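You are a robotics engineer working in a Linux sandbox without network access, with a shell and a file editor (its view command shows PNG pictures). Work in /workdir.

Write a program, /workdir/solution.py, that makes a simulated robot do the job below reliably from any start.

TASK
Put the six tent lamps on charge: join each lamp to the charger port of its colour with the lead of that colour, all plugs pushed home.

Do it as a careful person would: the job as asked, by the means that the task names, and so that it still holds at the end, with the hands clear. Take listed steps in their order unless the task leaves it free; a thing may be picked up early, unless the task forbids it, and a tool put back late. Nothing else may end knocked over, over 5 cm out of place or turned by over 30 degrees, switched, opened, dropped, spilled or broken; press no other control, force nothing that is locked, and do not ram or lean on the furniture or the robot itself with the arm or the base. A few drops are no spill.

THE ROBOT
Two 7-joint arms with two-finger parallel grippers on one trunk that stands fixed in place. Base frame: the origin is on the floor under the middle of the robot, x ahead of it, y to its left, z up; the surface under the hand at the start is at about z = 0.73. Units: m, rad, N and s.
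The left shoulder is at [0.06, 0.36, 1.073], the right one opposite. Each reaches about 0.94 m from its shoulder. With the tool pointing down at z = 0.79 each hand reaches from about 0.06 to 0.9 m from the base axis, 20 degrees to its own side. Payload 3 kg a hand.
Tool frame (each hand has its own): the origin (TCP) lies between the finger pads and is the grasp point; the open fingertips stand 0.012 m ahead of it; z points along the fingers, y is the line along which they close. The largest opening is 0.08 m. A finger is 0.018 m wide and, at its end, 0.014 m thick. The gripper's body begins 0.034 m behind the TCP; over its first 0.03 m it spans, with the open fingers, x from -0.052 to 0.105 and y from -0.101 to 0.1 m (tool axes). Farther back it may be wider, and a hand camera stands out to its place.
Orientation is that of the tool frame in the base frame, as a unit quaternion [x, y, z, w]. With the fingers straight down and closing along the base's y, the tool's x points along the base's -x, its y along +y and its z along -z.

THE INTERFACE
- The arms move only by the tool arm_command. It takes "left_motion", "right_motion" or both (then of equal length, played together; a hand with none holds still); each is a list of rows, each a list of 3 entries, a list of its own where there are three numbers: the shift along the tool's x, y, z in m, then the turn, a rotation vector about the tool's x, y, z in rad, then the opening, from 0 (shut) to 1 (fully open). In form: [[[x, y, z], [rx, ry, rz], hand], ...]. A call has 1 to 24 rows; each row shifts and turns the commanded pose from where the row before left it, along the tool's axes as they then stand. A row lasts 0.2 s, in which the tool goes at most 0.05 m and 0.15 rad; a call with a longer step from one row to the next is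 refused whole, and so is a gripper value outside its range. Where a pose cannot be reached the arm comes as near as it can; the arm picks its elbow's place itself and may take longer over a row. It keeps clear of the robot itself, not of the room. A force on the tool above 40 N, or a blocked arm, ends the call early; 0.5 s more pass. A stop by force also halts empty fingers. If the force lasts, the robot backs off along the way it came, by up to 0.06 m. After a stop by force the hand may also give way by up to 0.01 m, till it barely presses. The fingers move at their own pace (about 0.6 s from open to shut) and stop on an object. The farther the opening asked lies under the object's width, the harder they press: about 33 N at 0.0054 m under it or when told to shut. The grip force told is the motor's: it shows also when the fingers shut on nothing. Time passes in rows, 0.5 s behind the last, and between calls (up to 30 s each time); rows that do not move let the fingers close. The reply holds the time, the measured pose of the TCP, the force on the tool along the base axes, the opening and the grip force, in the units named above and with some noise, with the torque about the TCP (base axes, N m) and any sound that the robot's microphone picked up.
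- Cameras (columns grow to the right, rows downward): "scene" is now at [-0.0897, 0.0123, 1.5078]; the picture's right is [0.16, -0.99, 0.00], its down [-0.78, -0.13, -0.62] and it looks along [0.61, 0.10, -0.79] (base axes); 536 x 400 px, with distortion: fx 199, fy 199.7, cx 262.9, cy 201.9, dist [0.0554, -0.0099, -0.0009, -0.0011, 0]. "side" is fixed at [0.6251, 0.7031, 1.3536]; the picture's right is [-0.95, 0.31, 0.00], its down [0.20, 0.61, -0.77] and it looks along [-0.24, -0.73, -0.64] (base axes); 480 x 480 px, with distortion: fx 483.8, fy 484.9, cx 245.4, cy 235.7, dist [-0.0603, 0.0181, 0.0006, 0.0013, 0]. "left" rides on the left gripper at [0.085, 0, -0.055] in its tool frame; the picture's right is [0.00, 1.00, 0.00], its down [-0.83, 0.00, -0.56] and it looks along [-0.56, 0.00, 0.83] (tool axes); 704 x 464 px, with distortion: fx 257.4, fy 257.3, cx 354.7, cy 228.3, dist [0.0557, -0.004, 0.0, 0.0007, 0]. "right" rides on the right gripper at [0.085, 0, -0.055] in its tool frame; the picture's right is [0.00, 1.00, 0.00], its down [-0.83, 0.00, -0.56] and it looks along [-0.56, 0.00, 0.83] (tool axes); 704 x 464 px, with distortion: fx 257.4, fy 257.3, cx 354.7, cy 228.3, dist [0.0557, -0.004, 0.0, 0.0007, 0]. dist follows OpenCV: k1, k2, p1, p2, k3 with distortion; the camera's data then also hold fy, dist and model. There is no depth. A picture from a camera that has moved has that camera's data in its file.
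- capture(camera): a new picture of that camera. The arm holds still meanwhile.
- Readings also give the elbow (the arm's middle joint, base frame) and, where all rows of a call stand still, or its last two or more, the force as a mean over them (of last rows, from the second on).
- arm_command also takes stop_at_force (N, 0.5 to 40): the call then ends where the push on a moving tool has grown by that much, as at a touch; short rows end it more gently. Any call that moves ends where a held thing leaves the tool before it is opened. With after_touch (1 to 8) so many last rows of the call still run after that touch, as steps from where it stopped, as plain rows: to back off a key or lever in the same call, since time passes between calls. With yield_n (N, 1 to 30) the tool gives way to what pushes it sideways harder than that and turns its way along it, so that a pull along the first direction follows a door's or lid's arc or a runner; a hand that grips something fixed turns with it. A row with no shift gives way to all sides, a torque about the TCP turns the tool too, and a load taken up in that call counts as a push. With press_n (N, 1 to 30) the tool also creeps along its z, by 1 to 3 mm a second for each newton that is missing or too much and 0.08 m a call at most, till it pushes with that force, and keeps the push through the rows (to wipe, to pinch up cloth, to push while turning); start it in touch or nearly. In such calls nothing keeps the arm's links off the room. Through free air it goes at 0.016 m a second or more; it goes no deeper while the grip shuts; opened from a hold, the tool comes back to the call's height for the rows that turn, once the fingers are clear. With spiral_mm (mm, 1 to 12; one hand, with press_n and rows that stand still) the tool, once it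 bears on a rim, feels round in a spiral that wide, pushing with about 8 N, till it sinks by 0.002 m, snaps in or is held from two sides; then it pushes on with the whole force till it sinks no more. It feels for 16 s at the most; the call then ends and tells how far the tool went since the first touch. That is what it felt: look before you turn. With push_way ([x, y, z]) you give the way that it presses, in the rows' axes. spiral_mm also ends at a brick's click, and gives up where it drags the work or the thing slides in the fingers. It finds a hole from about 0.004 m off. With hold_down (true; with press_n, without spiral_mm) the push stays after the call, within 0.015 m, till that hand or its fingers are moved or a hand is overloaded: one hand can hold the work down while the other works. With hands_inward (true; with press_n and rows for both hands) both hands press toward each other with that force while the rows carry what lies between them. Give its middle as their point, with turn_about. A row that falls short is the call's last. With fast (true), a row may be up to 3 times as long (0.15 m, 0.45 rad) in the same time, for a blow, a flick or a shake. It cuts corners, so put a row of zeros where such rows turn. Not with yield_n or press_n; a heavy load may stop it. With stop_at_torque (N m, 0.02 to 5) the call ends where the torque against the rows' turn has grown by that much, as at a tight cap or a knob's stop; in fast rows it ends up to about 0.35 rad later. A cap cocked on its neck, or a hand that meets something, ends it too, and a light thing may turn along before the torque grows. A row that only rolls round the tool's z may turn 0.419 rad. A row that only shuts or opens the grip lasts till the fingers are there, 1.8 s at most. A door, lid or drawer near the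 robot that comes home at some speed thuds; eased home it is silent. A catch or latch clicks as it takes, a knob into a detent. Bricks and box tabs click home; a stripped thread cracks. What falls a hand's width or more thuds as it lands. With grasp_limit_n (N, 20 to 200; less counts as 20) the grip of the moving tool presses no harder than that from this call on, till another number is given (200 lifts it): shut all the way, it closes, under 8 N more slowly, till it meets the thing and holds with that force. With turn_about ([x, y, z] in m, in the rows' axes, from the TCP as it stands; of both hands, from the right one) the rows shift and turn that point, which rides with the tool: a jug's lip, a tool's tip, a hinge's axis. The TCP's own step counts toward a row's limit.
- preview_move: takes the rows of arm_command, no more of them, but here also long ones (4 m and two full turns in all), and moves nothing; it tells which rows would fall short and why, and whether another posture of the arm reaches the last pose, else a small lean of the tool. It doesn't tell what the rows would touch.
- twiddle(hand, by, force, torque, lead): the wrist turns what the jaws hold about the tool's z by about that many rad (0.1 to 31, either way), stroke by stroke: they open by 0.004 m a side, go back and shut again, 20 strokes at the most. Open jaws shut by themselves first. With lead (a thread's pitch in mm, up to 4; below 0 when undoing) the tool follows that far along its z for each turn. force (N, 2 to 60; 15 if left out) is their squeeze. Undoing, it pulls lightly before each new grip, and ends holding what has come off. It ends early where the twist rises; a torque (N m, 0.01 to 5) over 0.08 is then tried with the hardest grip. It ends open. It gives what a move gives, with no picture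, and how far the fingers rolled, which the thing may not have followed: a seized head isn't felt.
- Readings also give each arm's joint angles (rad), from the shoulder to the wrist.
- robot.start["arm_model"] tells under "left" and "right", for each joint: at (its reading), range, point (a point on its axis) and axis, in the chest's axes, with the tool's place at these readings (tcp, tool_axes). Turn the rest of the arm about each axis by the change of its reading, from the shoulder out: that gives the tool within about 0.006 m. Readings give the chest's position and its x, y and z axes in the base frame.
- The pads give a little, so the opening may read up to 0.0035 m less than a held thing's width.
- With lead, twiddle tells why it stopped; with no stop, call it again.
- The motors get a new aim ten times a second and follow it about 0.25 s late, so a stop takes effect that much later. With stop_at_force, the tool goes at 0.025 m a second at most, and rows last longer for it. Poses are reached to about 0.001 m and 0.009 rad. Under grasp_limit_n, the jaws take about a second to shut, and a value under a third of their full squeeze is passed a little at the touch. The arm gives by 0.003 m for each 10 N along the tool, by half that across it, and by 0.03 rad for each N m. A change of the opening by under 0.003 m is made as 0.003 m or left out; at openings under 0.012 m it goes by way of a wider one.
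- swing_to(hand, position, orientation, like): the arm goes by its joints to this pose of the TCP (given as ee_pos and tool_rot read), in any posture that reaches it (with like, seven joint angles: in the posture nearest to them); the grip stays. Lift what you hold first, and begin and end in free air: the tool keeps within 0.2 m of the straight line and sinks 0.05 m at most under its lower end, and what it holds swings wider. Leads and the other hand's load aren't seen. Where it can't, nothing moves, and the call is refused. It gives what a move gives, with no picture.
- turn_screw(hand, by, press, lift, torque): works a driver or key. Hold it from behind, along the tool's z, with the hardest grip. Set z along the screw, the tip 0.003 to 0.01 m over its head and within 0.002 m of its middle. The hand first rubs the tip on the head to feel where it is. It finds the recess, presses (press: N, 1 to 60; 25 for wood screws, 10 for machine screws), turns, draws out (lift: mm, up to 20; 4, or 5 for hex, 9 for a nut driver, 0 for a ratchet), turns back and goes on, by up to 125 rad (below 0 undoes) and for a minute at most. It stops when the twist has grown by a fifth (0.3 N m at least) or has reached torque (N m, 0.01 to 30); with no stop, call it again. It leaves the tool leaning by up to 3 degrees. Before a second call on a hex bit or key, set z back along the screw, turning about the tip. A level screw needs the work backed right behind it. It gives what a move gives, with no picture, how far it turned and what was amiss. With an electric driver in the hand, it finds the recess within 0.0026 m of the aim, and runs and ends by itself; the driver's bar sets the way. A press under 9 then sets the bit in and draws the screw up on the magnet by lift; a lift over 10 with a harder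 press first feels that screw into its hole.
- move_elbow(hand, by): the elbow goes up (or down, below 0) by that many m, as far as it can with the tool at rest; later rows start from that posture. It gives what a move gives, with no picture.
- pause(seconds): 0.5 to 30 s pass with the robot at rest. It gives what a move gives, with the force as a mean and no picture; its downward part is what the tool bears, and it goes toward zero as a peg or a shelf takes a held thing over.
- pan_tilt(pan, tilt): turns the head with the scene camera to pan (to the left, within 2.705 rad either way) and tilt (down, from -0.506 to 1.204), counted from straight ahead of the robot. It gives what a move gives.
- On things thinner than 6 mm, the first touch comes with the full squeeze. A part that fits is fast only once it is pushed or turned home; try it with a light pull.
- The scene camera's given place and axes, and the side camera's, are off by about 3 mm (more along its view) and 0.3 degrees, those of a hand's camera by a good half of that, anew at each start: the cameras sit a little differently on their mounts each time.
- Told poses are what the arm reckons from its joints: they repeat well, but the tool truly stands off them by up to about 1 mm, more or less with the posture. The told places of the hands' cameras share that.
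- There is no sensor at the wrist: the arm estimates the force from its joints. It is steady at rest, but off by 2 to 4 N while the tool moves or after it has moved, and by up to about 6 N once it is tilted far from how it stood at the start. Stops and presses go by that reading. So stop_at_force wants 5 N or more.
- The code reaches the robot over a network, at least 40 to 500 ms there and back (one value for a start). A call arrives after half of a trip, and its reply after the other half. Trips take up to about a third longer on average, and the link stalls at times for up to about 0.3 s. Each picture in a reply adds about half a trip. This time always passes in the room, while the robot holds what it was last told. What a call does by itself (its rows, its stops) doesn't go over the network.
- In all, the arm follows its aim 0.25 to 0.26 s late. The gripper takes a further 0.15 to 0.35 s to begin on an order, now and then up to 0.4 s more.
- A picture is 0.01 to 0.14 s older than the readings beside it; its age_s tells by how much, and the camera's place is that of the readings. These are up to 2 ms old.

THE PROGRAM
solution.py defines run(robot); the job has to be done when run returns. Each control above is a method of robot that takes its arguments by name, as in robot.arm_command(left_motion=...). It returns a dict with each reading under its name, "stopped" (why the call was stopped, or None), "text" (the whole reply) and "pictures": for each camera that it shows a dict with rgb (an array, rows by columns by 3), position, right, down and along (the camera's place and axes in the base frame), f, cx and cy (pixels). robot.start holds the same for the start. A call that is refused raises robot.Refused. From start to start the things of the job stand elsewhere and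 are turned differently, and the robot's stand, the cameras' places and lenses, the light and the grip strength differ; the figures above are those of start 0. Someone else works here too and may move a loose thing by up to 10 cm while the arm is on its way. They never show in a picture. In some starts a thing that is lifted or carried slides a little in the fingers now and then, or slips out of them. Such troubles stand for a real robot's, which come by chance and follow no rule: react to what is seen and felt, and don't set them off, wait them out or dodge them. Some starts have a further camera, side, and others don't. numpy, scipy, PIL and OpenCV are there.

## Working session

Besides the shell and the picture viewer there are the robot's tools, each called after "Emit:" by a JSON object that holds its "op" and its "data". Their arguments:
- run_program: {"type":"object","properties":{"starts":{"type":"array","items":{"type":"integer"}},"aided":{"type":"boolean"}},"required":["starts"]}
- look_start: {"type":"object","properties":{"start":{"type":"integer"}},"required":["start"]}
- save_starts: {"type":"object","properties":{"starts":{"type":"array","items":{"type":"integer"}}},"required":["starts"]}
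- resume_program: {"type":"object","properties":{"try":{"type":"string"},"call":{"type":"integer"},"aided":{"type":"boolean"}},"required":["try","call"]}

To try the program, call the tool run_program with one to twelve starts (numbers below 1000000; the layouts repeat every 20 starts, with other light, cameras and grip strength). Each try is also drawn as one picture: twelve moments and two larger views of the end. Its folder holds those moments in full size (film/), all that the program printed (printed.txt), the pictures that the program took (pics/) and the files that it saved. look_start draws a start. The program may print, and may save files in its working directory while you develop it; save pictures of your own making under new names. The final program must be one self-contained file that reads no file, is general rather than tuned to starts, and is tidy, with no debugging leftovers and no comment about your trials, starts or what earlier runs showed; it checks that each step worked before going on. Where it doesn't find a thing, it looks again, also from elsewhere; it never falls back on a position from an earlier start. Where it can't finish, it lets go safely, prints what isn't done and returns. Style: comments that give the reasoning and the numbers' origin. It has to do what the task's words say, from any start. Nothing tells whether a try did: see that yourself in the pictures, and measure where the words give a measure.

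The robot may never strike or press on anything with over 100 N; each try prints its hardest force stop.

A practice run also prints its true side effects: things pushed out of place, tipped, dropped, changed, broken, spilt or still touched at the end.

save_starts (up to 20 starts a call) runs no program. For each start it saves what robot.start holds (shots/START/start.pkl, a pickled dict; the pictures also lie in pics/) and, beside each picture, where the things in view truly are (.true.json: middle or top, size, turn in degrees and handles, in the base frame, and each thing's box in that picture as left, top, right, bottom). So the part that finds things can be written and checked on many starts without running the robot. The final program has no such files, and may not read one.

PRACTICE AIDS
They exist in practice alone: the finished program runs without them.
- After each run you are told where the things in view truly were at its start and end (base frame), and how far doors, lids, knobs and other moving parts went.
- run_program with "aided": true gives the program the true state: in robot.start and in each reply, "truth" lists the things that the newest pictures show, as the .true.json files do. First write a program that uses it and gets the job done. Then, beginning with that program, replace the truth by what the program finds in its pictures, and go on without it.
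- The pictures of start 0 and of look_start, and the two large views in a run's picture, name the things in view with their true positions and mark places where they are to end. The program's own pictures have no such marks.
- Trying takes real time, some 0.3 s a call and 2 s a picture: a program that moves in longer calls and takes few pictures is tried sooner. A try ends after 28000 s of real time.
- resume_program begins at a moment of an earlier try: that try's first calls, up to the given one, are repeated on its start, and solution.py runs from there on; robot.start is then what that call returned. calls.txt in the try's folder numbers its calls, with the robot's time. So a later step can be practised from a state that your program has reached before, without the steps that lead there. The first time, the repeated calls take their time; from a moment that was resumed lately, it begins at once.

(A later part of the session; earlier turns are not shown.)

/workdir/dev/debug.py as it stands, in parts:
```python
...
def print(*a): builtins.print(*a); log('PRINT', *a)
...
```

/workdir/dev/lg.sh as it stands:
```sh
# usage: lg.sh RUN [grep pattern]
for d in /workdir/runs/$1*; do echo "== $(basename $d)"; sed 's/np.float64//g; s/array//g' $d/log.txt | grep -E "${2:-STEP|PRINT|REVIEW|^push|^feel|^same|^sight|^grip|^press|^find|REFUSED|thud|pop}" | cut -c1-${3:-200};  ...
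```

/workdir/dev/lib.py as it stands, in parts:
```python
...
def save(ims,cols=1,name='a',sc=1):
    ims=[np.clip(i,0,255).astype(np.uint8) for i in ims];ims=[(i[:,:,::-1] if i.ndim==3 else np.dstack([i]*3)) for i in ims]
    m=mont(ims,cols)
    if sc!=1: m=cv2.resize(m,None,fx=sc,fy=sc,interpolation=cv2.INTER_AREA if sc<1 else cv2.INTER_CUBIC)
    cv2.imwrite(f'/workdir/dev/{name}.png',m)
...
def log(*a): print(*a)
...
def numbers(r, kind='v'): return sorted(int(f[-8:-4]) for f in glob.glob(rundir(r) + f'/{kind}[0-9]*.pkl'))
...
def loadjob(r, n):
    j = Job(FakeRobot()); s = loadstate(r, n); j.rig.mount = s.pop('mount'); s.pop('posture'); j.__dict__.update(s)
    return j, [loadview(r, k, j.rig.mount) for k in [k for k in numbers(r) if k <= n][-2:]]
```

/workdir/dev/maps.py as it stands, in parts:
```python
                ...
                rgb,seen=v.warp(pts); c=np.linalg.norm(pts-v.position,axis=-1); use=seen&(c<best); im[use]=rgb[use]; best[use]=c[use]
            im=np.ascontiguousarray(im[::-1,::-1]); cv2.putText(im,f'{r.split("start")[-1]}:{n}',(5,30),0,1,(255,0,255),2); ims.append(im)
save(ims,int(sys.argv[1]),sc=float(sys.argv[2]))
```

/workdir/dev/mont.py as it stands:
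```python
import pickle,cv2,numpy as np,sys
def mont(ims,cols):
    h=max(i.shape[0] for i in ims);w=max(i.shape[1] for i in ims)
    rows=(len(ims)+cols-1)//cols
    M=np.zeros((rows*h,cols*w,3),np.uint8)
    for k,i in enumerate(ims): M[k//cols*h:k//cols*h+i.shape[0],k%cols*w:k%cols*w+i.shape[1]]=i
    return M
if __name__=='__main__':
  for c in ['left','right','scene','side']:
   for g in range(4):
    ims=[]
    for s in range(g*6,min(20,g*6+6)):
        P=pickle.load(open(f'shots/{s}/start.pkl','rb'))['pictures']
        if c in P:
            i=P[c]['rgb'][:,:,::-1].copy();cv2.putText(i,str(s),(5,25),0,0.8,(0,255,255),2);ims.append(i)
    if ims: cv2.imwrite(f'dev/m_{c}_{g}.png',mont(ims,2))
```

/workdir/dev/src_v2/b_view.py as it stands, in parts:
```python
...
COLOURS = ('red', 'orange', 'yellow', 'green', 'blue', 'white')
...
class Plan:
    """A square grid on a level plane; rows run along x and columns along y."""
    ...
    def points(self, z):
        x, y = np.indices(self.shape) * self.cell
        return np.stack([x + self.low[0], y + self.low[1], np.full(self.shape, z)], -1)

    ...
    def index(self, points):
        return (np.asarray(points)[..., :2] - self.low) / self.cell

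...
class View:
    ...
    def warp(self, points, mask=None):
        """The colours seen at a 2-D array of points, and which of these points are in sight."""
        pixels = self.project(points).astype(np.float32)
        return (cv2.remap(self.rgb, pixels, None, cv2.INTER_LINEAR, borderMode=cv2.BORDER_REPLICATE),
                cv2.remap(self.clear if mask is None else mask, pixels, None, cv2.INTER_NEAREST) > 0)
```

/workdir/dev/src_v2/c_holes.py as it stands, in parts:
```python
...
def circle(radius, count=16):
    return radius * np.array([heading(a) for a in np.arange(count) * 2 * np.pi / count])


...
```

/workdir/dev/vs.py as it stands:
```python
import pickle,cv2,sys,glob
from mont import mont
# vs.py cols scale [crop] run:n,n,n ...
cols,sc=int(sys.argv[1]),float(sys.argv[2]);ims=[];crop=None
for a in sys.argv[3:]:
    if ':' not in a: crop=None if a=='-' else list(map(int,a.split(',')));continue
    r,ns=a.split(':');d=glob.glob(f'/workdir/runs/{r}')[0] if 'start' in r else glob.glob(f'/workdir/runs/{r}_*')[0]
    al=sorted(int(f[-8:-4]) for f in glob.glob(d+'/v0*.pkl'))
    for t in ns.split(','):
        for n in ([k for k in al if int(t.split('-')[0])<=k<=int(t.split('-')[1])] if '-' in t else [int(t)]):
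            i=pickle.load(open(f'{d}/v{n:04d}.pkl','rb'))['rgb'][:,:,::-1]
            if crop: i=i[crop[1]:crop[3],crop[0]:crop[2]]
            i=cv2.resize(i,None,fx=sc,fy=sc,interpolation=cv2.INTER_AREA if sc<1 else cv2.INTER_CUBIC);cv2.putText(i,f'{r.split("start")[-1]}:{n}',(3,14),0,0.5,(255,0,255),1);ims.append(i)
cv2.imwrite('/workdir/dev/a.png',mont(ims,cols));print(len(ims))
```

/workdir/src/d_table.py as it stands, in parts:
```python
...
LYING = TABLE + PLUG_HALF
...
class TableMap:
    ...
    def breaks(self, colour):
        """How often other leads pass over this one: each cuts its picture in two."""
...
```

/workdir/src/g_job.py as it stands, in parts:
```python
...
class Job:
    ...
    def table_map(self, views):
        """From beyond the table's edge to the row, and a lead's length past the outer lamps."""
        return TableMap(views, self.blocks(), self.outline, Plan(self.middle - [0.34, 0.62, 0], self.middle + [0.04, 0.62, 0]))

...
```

View /workdir/runs/022_start38/film.png

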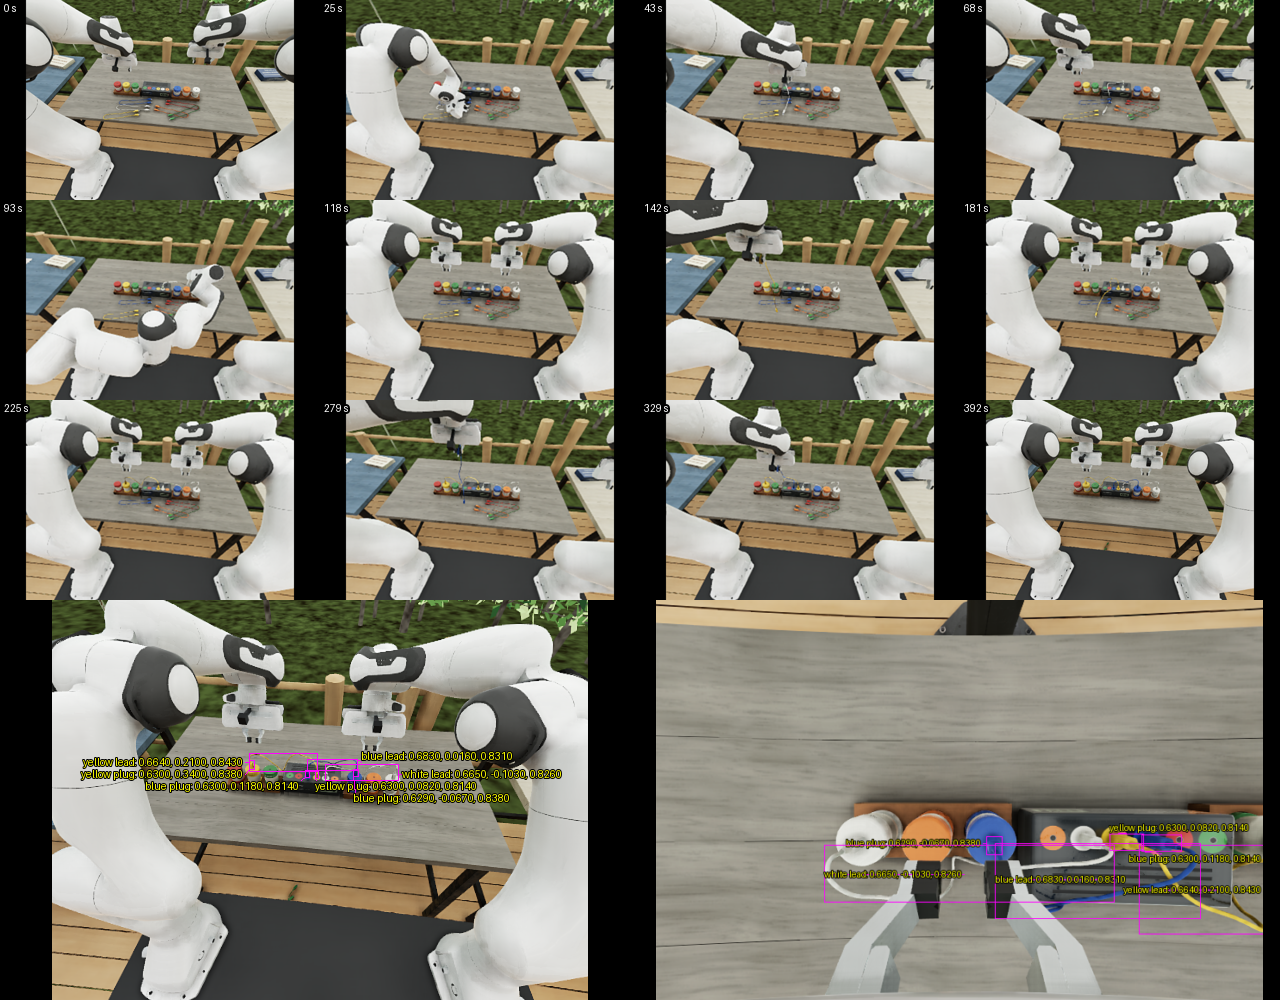

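```bash
cd /workdir/dev; python3 vs.py 3 0.8 022_start39:282,305,318,326,329,332 022_start42:244,247,258; cd ..; bash dev/lg.sh 02 "STEP.*(buried [1-9]|move_lead|lay_again)|PRINT" 110 | grep -v "All six"; grep -h "^feel_for_hole" runs/02*/log.txt | awk '{print $5}' | sort -n | awk '{a[NR]=$1} END{print NR; for(i=1;i<=8;i++) printf "%s ",a[i]; print ""; print a[int(NR/2)]; for(i=NR-12;i<=NR;i++) printf "%s ",a[i]}'
```

```text
9
== 020_start0
STEP connect right ('port', 'orange') cost 3.1 at [ 0.475 -0.04 ] buried 1 lean 45 call 126
PRINT orange lead: something is under the fingers
STEP move_lead left ('port', 'blue') cost 3.12 at [0.552 0.41 ] buried 0 lean 0 call 135
STEP move_lead right ('port', 'red') cost 4.27 at [ 0.534 -0.15 ] buried 1 lean 0 call 264
STEP lay_again left ('port', 'orange') cost 4.5 at [0.63  0.004] buried 0 lean 0 call 387
== 020_start1
PRINT yellow lead: the hand could not get there
PRINT yellow lead: the hand could not get there
STEP move_lead left ('port', 'blue') cost 2.2 at [0.473 0.385] buried 0 lean 0 call 79
PRINT blue lead: the hand could not get there
PRINT blue lead: the hand could not get there
STEP connect left ('port', 'green') cost 2.74 at [0.342 0.031] buried 1 lean 45 call 106
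STEP move_lead right ('port', 'red') cost 2.09 at [ 0.444 -0.305] buried 0 lean 0 call 220
STEP move_lead left ('port', 'yellow') cost 2.65 at [0.333 0.271] buried 0 lean 0 call 290
STEP lay_again left ('port', 'yellow') cost 4.5 at [0.579 0.034] buried 0 lean 0 call 336
STEP move_lead left ('port', 'blue') cost 2.74 at [0.353 0.461] buried 0 lean 0 call 389
PRINT blue lead: the hand was held up
== 020_start2
STEP lay_again right ('port', 'white') cost 4.91 at [ 0.778 -0.012] buried 0 lean 0 call 43
PRINT yellow lead: something is under the fingers
STEP move_lead left ('port', 'blue') cost 3.53 at [0.694 0.344] buried 0 lean 0 call 170
STEP lay_again left ('port', 'blue') cost 4.76 at [0.776 0.06 ] buried 0 lean 0 call 216
STEP move_lead right ('port', 'red') cost 4.06 at [ 0.701 -0.236] buried 0 lean 0 call 271
PRINT red lead: something is under the fingers
STEP connect left ('port', 'green') cost 6.3 at [ 0.533 -0.054] buried 2 lean 35 call 280
STEP lay_again left ('port', 'green') cost 4.58 at [0.775 0.131] buried 0 lean 0 call 309
PRINT orange lead: something is under the fingers
STEP move_lead right ('port', 'red') cost 6.83 at [ 0.703 -0.237] buried 0 lean 0 call 431
STEP lay_again left ('port', 'red') cost 4.67 at [0.776 0.095] buried 0 lean 0 call 486
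STEP lay_again left ('port', 'red') cost 6.17 at [0.776 0.095] buried 0 lean 0 call 539
== 020_start3
PRINT yellow lead: something is under the fingers
STEP lay_again left ('port', 'yellow') cost 4.5 at [0.629 0.032] buried 0 lean 0 call 173
PRINT white lead: something is under the fingers
STEP move_lead right ('port', 'red') cost 2.1 at [ 0.546 -0.257] buried 0 lean 0 call 301
STEP move_lead left ('port', 'blue') cost 2.2 at [0.497 0.366] buried 0 lean 0 call 370
STEP lay_again left ('port', 'blue') cost 4.5 at [0.628 0.068] buried 0 lean 0 call 416
== 021_start24
STEP move_lead left ('port', 'blue') cost 1.97 at [0.505 0.39 ] buried 0 lean 0 call 131
STEP move_lead right ('port', 'red') cost 2.64 at [ 0.552 -0.17 ] buried 0 lean 0 call 208
STEP connect left ('port', 'yellow') cost 2.85 at [0.388 0.263] buried 1 lean 45 call 283
STEP move_lead right ('port', 'white') cost 2.56 at [0.389 0.094] buried 0 lean 0 call 341
== 021_start25
STEP move_lead right ('port', 'red') cost 1.98 at [ 0.541 -0.341] buried 0 lean 0 call 132
STEP connect left ('port', 'yellow') cost 2.59 at [0.415 0.015] buried 1 lean 45 call 205
PRINT yellow lead: something is under the fingers
STEP lay_again left ('port', 'yellow') cost 4.5 at [ 0.626 -0.064] buried 0 lean 0 call 249
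STEP move_lead left ('port', 'blue') cost 1.97 at [0.528 0.249] buried 0 lean 0 call 365
== 021_start26
STEP move_lead left ('port', 'blue') cost 2.55 at [0.599 0.321] buried 0 lean 0 call 130
STEP connect right ('port', 'green') cost 3.1 at [ 0.504 -0.158] buried 1 lean 45 call 206
STEP connect right ('port', 'orange') cost 2.6 at [ 0.516 -0.159] buried 1 lean 35 call 264
STEP move_lead right ('port', 'red') cost 2.06 at [ 0.595 -0.235] buried 0 lean 0 call 322
PRINT red lead: the jaws closed on the wrong width
STEP move_lead right ('port', 'red') cost 2.24 at [ 0.612 -0.232] buried 0 lean 0 call 337
== 021_start27
STEP move_lead left ('port', 'blue') cost 3.28 at [0.661 0.364] buried 0 lean 0 call 249
PRINT Not done: no plug in the red port.
PRINT Not done: no plug in the red lamp.
== 021_start28
STEP move_lead right ('port', 'red') cost 2.59 at [ 0.694 -0.288] buried 0 lean 0 call 254
STEP move_lead left ('port', 'blue') cost 2.94 at [0.664 0.283] buried 0 lean 0 call 329
PRINT aborted
== 021_start29
STEP move_lead right ('port', 'red') cost 1.88 at [ 0.558 -0.234] buried 0 lean 0 call 80
STEP move_lead right ('port', 'orange') cost 2.0 at [ 0.588 -0.234] buried 0 lean 0 call 275
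STEP move_lead right ('port', 'orange') cost 2.41 at [ 0.442 -0.358] buried 0 lean 0 call 291
PRINT orange lead: the plug is not where it was
STEP move_lead left ('port', 'blue') cost 2.48 at [0.59  0.322] buried 0 lean 0 call 376
== 021_start30
STEP move_lead left ('port', 'blue') cost 2.09 at [0.492 0.344] buried 0 lean 0 call 128
STEP move_lead right ('port', 'red') cost 2.12 at [ 0.492 -0.241] buried 0 lean 0 call 206
STEP connect left ('port', 'white') cost 3.02 at [0.435 0.118] buried 1 lean 45 call 280
PRINT white lead: something is under the fingers
STEP lay_again left ('port', 'white') cost 4.5 at [0.572 0.004] buried 0 lean 0 call 325
STEP move_lead left ('port', 'yellow') cost 2.52 at [0.383 0.285] buried 0 lean 0 call 385
PRINT yellow lead: the jaws closed on the wrong width
STEP move_lead left ('port', 'yellow') cost 2.54 at [0.387 0.252] buried 0 lean 0 call 400
STEP move_lead right ('port', 'yellow') cost 3.56 at [0.346 0.276] buried 0 lean 0 call 416
PRINT yellow lead: the jaws closed on the wrong width
PRINT yellow lead: the jaws closed on the wrong width
STEP lay_again left ('port', 'yellow') cost 4.5 at [0.574 0.04 ] buried 0 lean 0 call 496
== 021_start31
STEP move_lead right ('port', 'red') cost 2.2 at [ 0.597 -0.384] buried 0 lean 0 call 260
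STEP move_lead left ('port', 'blue') cost 2.53 at [0.595 0.21 ] buried 0 lean 0 call 352
== 022_start32
STEP move_lead right ('port', 'red') cost 1.81 at [ 0.496 -0.362] buried 0 lean 0 call 273
STEP move_lead left ('port', 'blue') cost 2.8 at [0.5   0.294] buried 0 lean 0 call 347
== 022_start33
PRINT green lead: something is under the fingers
PRINT green lead: something is under the fingers
STEP lay_again left ('port', 'green') cost 4.5 at [0.63 0.19] buried 0 lean 0 call 70
STEP move_lead right ('port', 'red') cost 1.63 at [ 0.525 -0.211] buried 0 lean 0 call 185
STEP connect left ('port', 'yellow') cost 4.61 at [0.395 0.207] buried 2 lean 45 call 258
STEP move_lead left ('port', 'blue') cost 2.03 at [0.534 0.393] buried 0 lean 0 call 391
== 022_start34
STEP move_lead left ('port', 'blue') cost 2.06 at [0.545 0.459] buried 0 lean 0 call 188
STEP move_lead left ('port', 'white') cost 2.0 at [0.495 0.387] buried 0 lean 0 call 263
STEP move_lead right ('port', 'red') cost 8.45 at [ 0.552 -0.168] buried 3 lean 0 call 346
== 022_start35
PRINT orange lead: something is under the fingers
PRINT orange lead: something is under the fingers
STEP lay_again left ('port', 'orange') cost 4.5 at [ 0.58 -0.09] buried 0 lean 0 call 69
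STEP move_lead left ('port', 'blue') cost 2.08 at [0.48  0.284] buried 0 lean 0 call 301
STEP move_lead right ('port', 'red') cost 3.04 at [ 0.502 -0.258] buried 0 lean 0 call 375
== 022_start36
STEP lay_again left ('port', 'green') cost 4.5 at [0.689 0.031] buried 1 lean 0 call 43
STEP move_lead right ('port', 'orange') cost 1.68 at [ 0.516 -0.413] buried 0 lean 0 call 218
STEP move_lead right ('port', 'orange') cost 1.78 at [ 0.534 -0.456] buried 0 lean 0 call 234
STEP lay_again right ('port', 'orange') cost 4.5 at [ 0.687 -0.148] buried 1 lean 0 call 281
STEP move_lead right ('port', 'red') cost 2.35 at [ 0.597 -0.297] buried 0 lean 0 call 338
STEP move_lead left ('port', 'blue') cost 2.51 at [0.588 0.267] buried 0 lean 0 call 414
== 022_start37
STEP move_lead left ('port', 'blue') cost 3.34 at [0.556 0.441] buried 0 lean 0 call 186
PRINT blue lead: the lead slipped out
STEP move_lead left ('port', 'blue') cost 2.3 at [0.546 0.539] buried 0 lean 0 call 202
PRINT blue lead: the cable is not where it was
STEP move_lead left ('port', 'blue') cost 2.84 at [0.536 0.522] buried 0 lean 0 call 213
PRINT blue lead: the cable is not where it was
STEP move_lead left ('port', 'blue') cost 3.37 at [0.535 0.478] buried 0 lean 0 call 224
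PRINT blue lead: the lead slipped out
STEP move_lead right ('port', 'red') cost 4.53 at [ 0.523 -0.099] buried 1 lean 0 call 243
PRINT orange lead: something is under the fingers
STEP lay_again left ('port', 'orange') cost 4.5 at [0.63 0.06] buried 0 lean 0 call 305
== 022_start38
STEP move_lead left ('port', 'blue') cost 1.93 at [0.51  0.379] buried 0 lean 0 call 132
STEP move_lead right ('port', 'red') cost 4.13 at [ 0.523 -0.235] buried 1 lean 0 call 206
PRINT aborted
== 022_start39
STEP move_lead right ('port', 'red') cost 2.29 at [ 0.55  -0.188] buried 0 lean 0 call 130
STEP connect left ('port', 'white') cost 2.89 at [0.464 0.162] buried 1 lean 45 call 221
PRINT yellow lead: the hand could not get down
STEP move_lead left ('port', 'yellow') cost 3.37 at [0.554 0.256] buried 0 lean 0 call 292
PRINT yellow lead: the cable is not where it was
STEP move_lead left ('port', 'yellow') cost 3.71 at [0.463 0.187] buried 0 lean 0 call 303
PRINT blue lead: the plug is not where it was
STEP move_lead left ('port', 'yellow') cost 2.51 at [0.5   0.391] buried 0 lean 0 call 330
PRINT yellow lead: the cable is not where it was
PRINT aborted
== 022_start41
STEP move_lead left ('port', 'blue') cost 2.03 at [0.472 0.384] buried 0 lean 0 call 144
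STEP connect left ('port', 'green') cost 2.51 at [0.342 0.03 ] buried 1 lean 45 call 218
STEP move_lead right ('port', 'red') cost 1.86 at [ 0.445 -0.306] buried 0 lean 0 call 336
== 022_start42
STEP lay_again right ('port', 'orange') cost 4.8 at [ 0.778 -0.047] buried 1 lean 0 call 168
STEP move_lead left ('port', 'green') cost 2.25 at [0.531 0.223] buried 0 lean 0 call 225
PRINT green lead: the jaws closed on the wrong width
PRINT aborted
== 022_start47
PRINT orange lead: the jaws closed on the wrong width
STEP lay_again right ('port', 'orange') cost 4.5 at [ 0.73 -0.09] buried 0 lean 0 call 79
PRINT orange lead: the jaws closed on the wrong width
STEP move_lead left ('port', 'blue') cost 3.25 at [0.653 0.361] buried 0 lean 0 call 337
STEP move_lead right ('port', 'red') cost 3.37 at [ 0.653 -0.24 ] buried 0 lean 0 call 429
== 022_start48
STEP move_lead right ('port', 'red') cost 2.52 at [ 0.694 -0.287] buried 0 lean 0 call 131
STEP lay_again left ('port', 'red') cost 4.79 at [0.78  0.054] buried 0 lean 0 call 189
STEP move_lead left ('port', 'blue') cost 2.87 at [0.662 0.284] buried 0 lean 0 call 367
STEP lay_again left ('port', 'blue') cost 4.9 at [0.78  0.018] buried 0 lean 0 call 415
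STEP lay_again left ('port', 'blue') cost 6.4 at [0.78  0.018] buried 0 lean 0 call 445
292
-3.8 -3.2 -3.0 -2.9 -2.8 -2.6 -2.6 -2.5 
0.5
2.3 2.3 2.5 2.5 2.7 2.7 2.7 2.7 2.8 3.0 3.6 4.1 13.0 
```

View /workdir/dev/a.png

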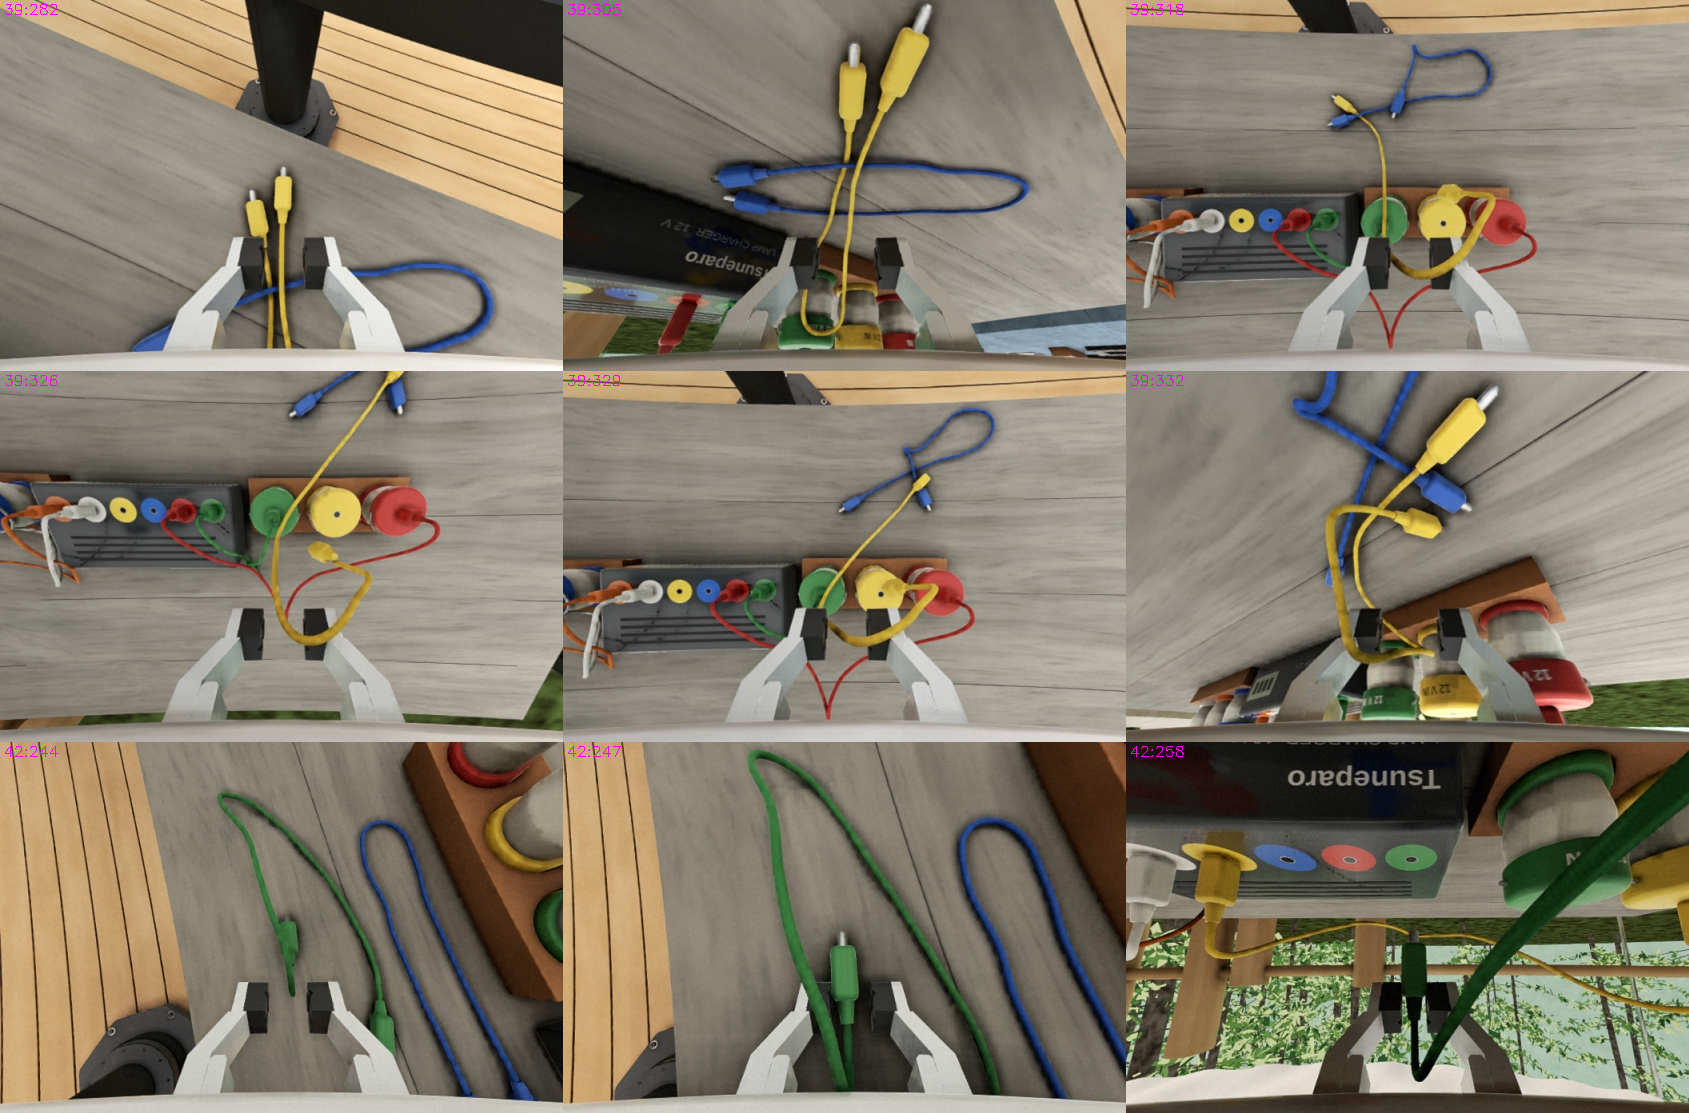

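```bash
cd /workdir/dev; cat > ba.py <<'E'
from lib import *
import re
# ba.py run:call ... : front strip of the table before and after a step
def strip(r,n):
    j,vs=loadjob(r,n); plan=Plan(j.middle-[0.32,0.55,0],j.middle+[0.02,0.55,0]); pts=plan.points(LYING)
    best=np.full(plan.shape,np.inf); im=np.zeros(plan.shape+(3,),np.float32)
    for v in vs:
        rgb,seen=v.warp(pts); c=np.linalg.norm(pts-v.position,axis=-1); use=seen&(c<best); im[use]=rgb[use]; best[use]=c[use]
    im=np.ascontiguousarray(im[::-1,::-1])
    for l in open(f'/workdir/runs/{r}/log.txt'):
        if l.startswith('STEP') and l.strip().endswith(f'call {n}'):
            w=l.split(); x,y=map(float,re.search(r'at \[\s*(\S+)\s+(\S+?)\s*\]',l).groups())
            i=plan.index(np.array([[x,y,0]]))[0]; cv2.circle(im,(int(plan.shape[1]-1-i[1]),int(plan.shape[0]-1-i[0])),14,(255,0,255),2)
            cv2.putText(im,f'{w[1]} {w[4][1:-2]}',(5,plan.shape[0]-10),0,1,(0,0,255),2)
    cv2.putText(im,f'{r.split("start")[-1]}:{n}',(5,30),0,1,(255,0,255),2); return im
ims=[]
for a in sys.argv[3:]:
    r,ns=a.split(':'); al=numbers(r,'s')
    for n in ns.split(','):
        after=n.endswith('+'); n=int(n.rstrip('+'))
        ims.append(strip(r,n))
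        if after: ims.append(strip(r,min([k for k in al if k>n],default=n)))
save(ims,int(sys.argv[1]),sc=float(sys.argv[2]))
E
python3 ba.py 2 0.62 020_start1:106+ 020_start2:280+ 021_start24:283+ 021_start25:205+ 021_start26:206+,264+ 021_start30:280+ 022_start33:258+ 022_start41:218+
```

```text
(no output)
```

View /workdir/dev/a.png

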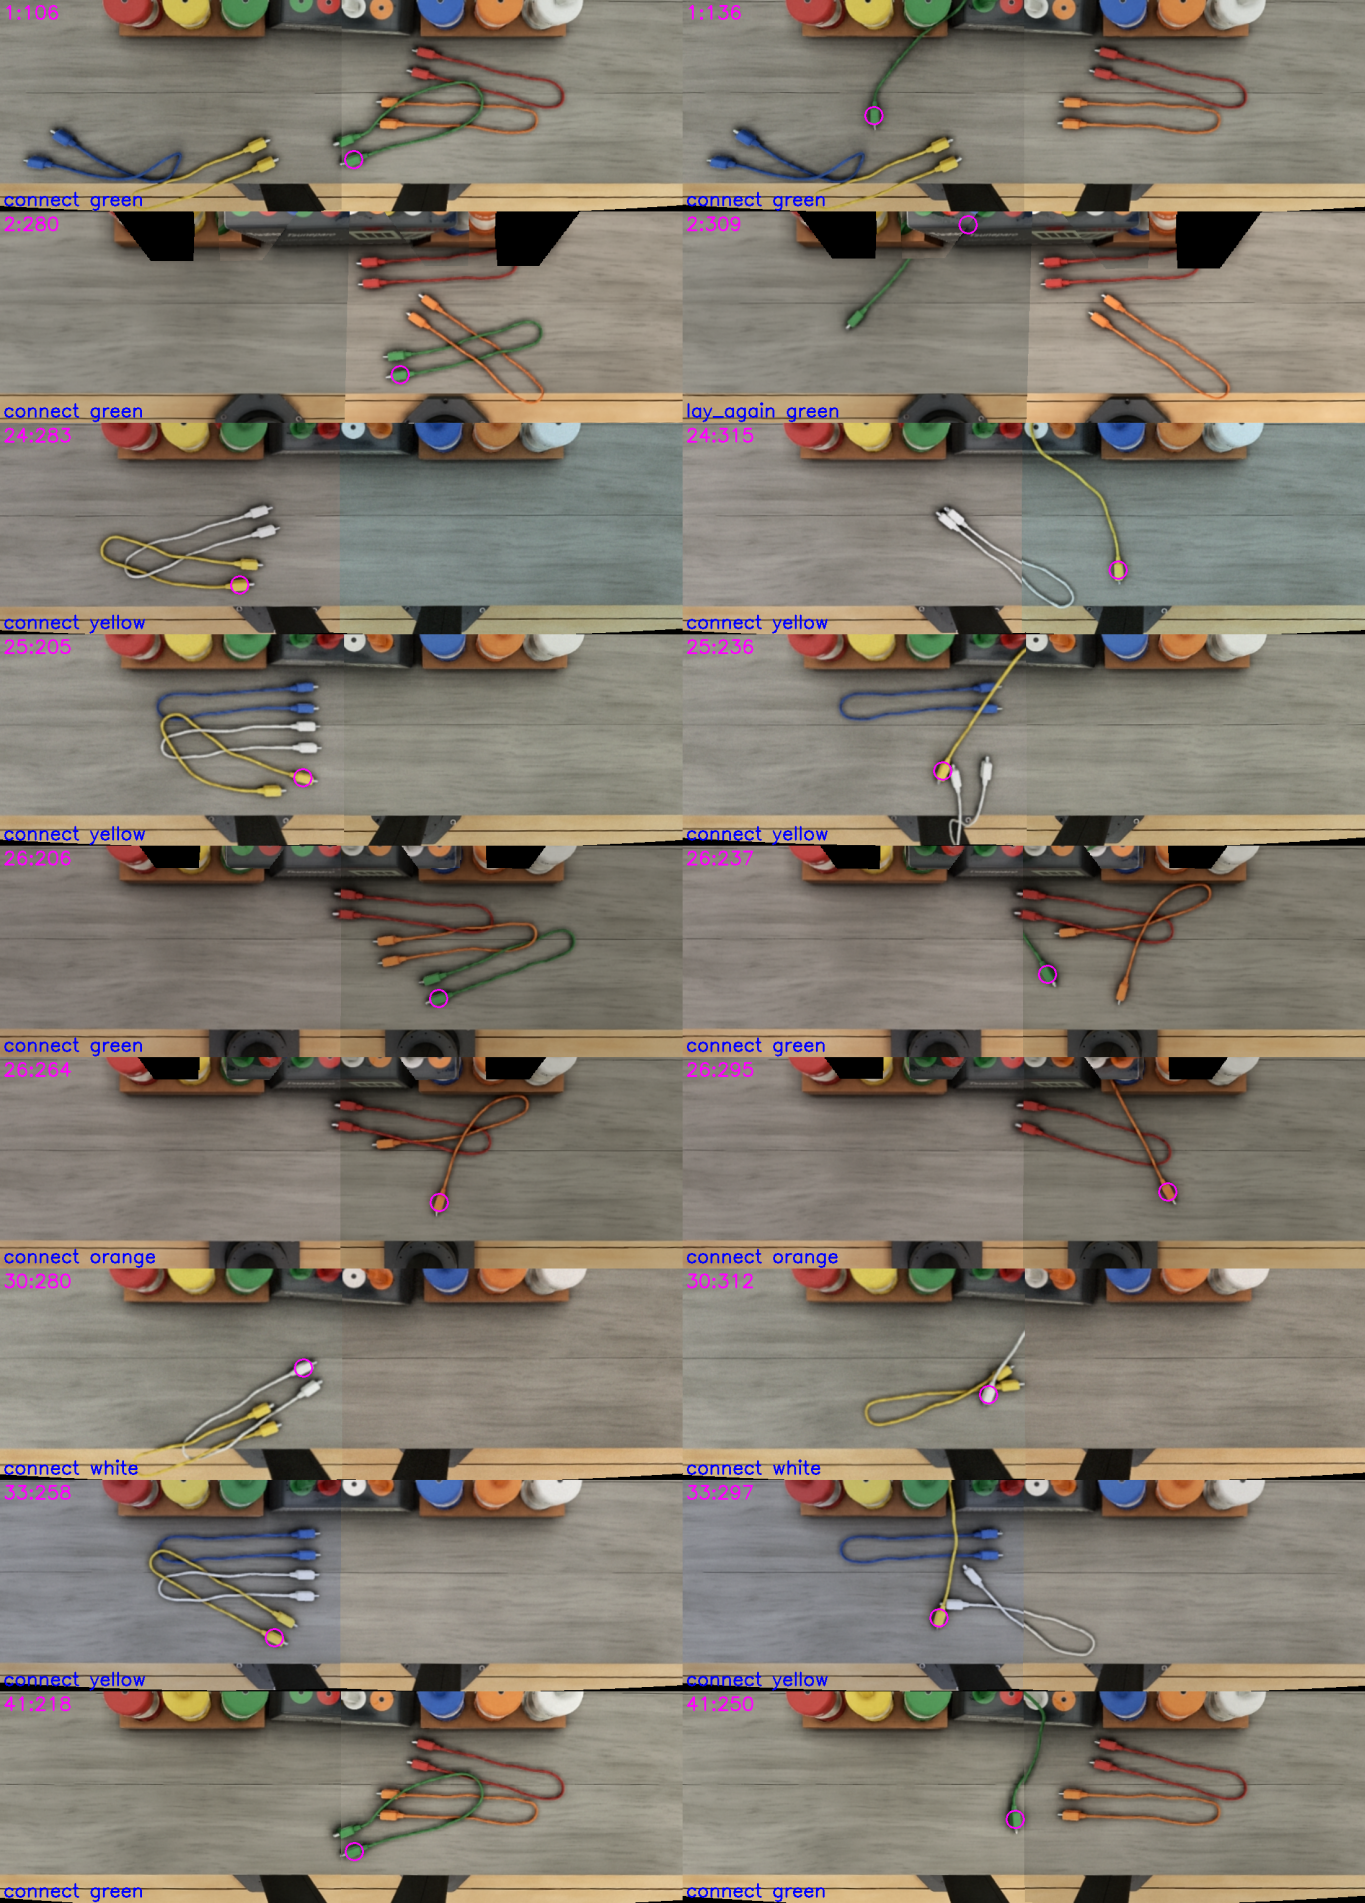

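```bash
cd /workdir/dev; python3 - <<'E'
from lib import *
import glob
runs={}
for d in sorted(glob.glob('/workdir/runs/02[012]_start*')):
    runs[int(d.split('start')[-1])%20]=d.split('/')[-1]
ims=[]
for k in range(20):
    r=runs[k]; n=numbers(r,'s')[0]
    j,vs=loadjob(r,n); plan=Plan(j.middle-[0.30,0.38,0],j.middle+[-0.035,0.38,0],0.0008); pts=plan.points(LYING)
    best=np.full(plan.shape,np.inf); im=np.zeros(plan.shape+(3,),np.float32)
    for v in vs:
        rgb,seen=v.warp(pts); c=np.linalg.norm(pts-v.position,axis=-1); use=seen&(c<best); im[use]=rgb[use]; best[use]=c[use]
    im=np.ascontiguousarray(im[::-1,::-1]); t=j.table_map(vs)
    cv2.putText(im,f'{k} x{j.middle[0]:.2f} '+' '.join(f'{c[0]}{t.breaks(c)}' for c in COLOURS if t.breaks(c)),(5,25),0,0.8,(255,0,255),2); ims.append(im)
print(runs)
save(ims[:10],2,sc=1); import shutil; shutil.copy('a.png','a1.png'); save(ims[10:],2,sc=1)
E
```

```text
{0: '020_start0', 1: '022_start41', 2: '022_start42', 3: '020_start3', 4: '021_start24', 5: '021_start25', 6: '021_start26', 7: '022_start47', 8: '022_start48', 9: '021_start29', 10: '021_start30', 11: '021_start31', 12: '022_start32', 13: '022_start33', 14: '022_start34', 15: '022_start35', 16: '022_start36', 17: '022_start37', 18: '022_start38', 19: '022_start39'}
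```

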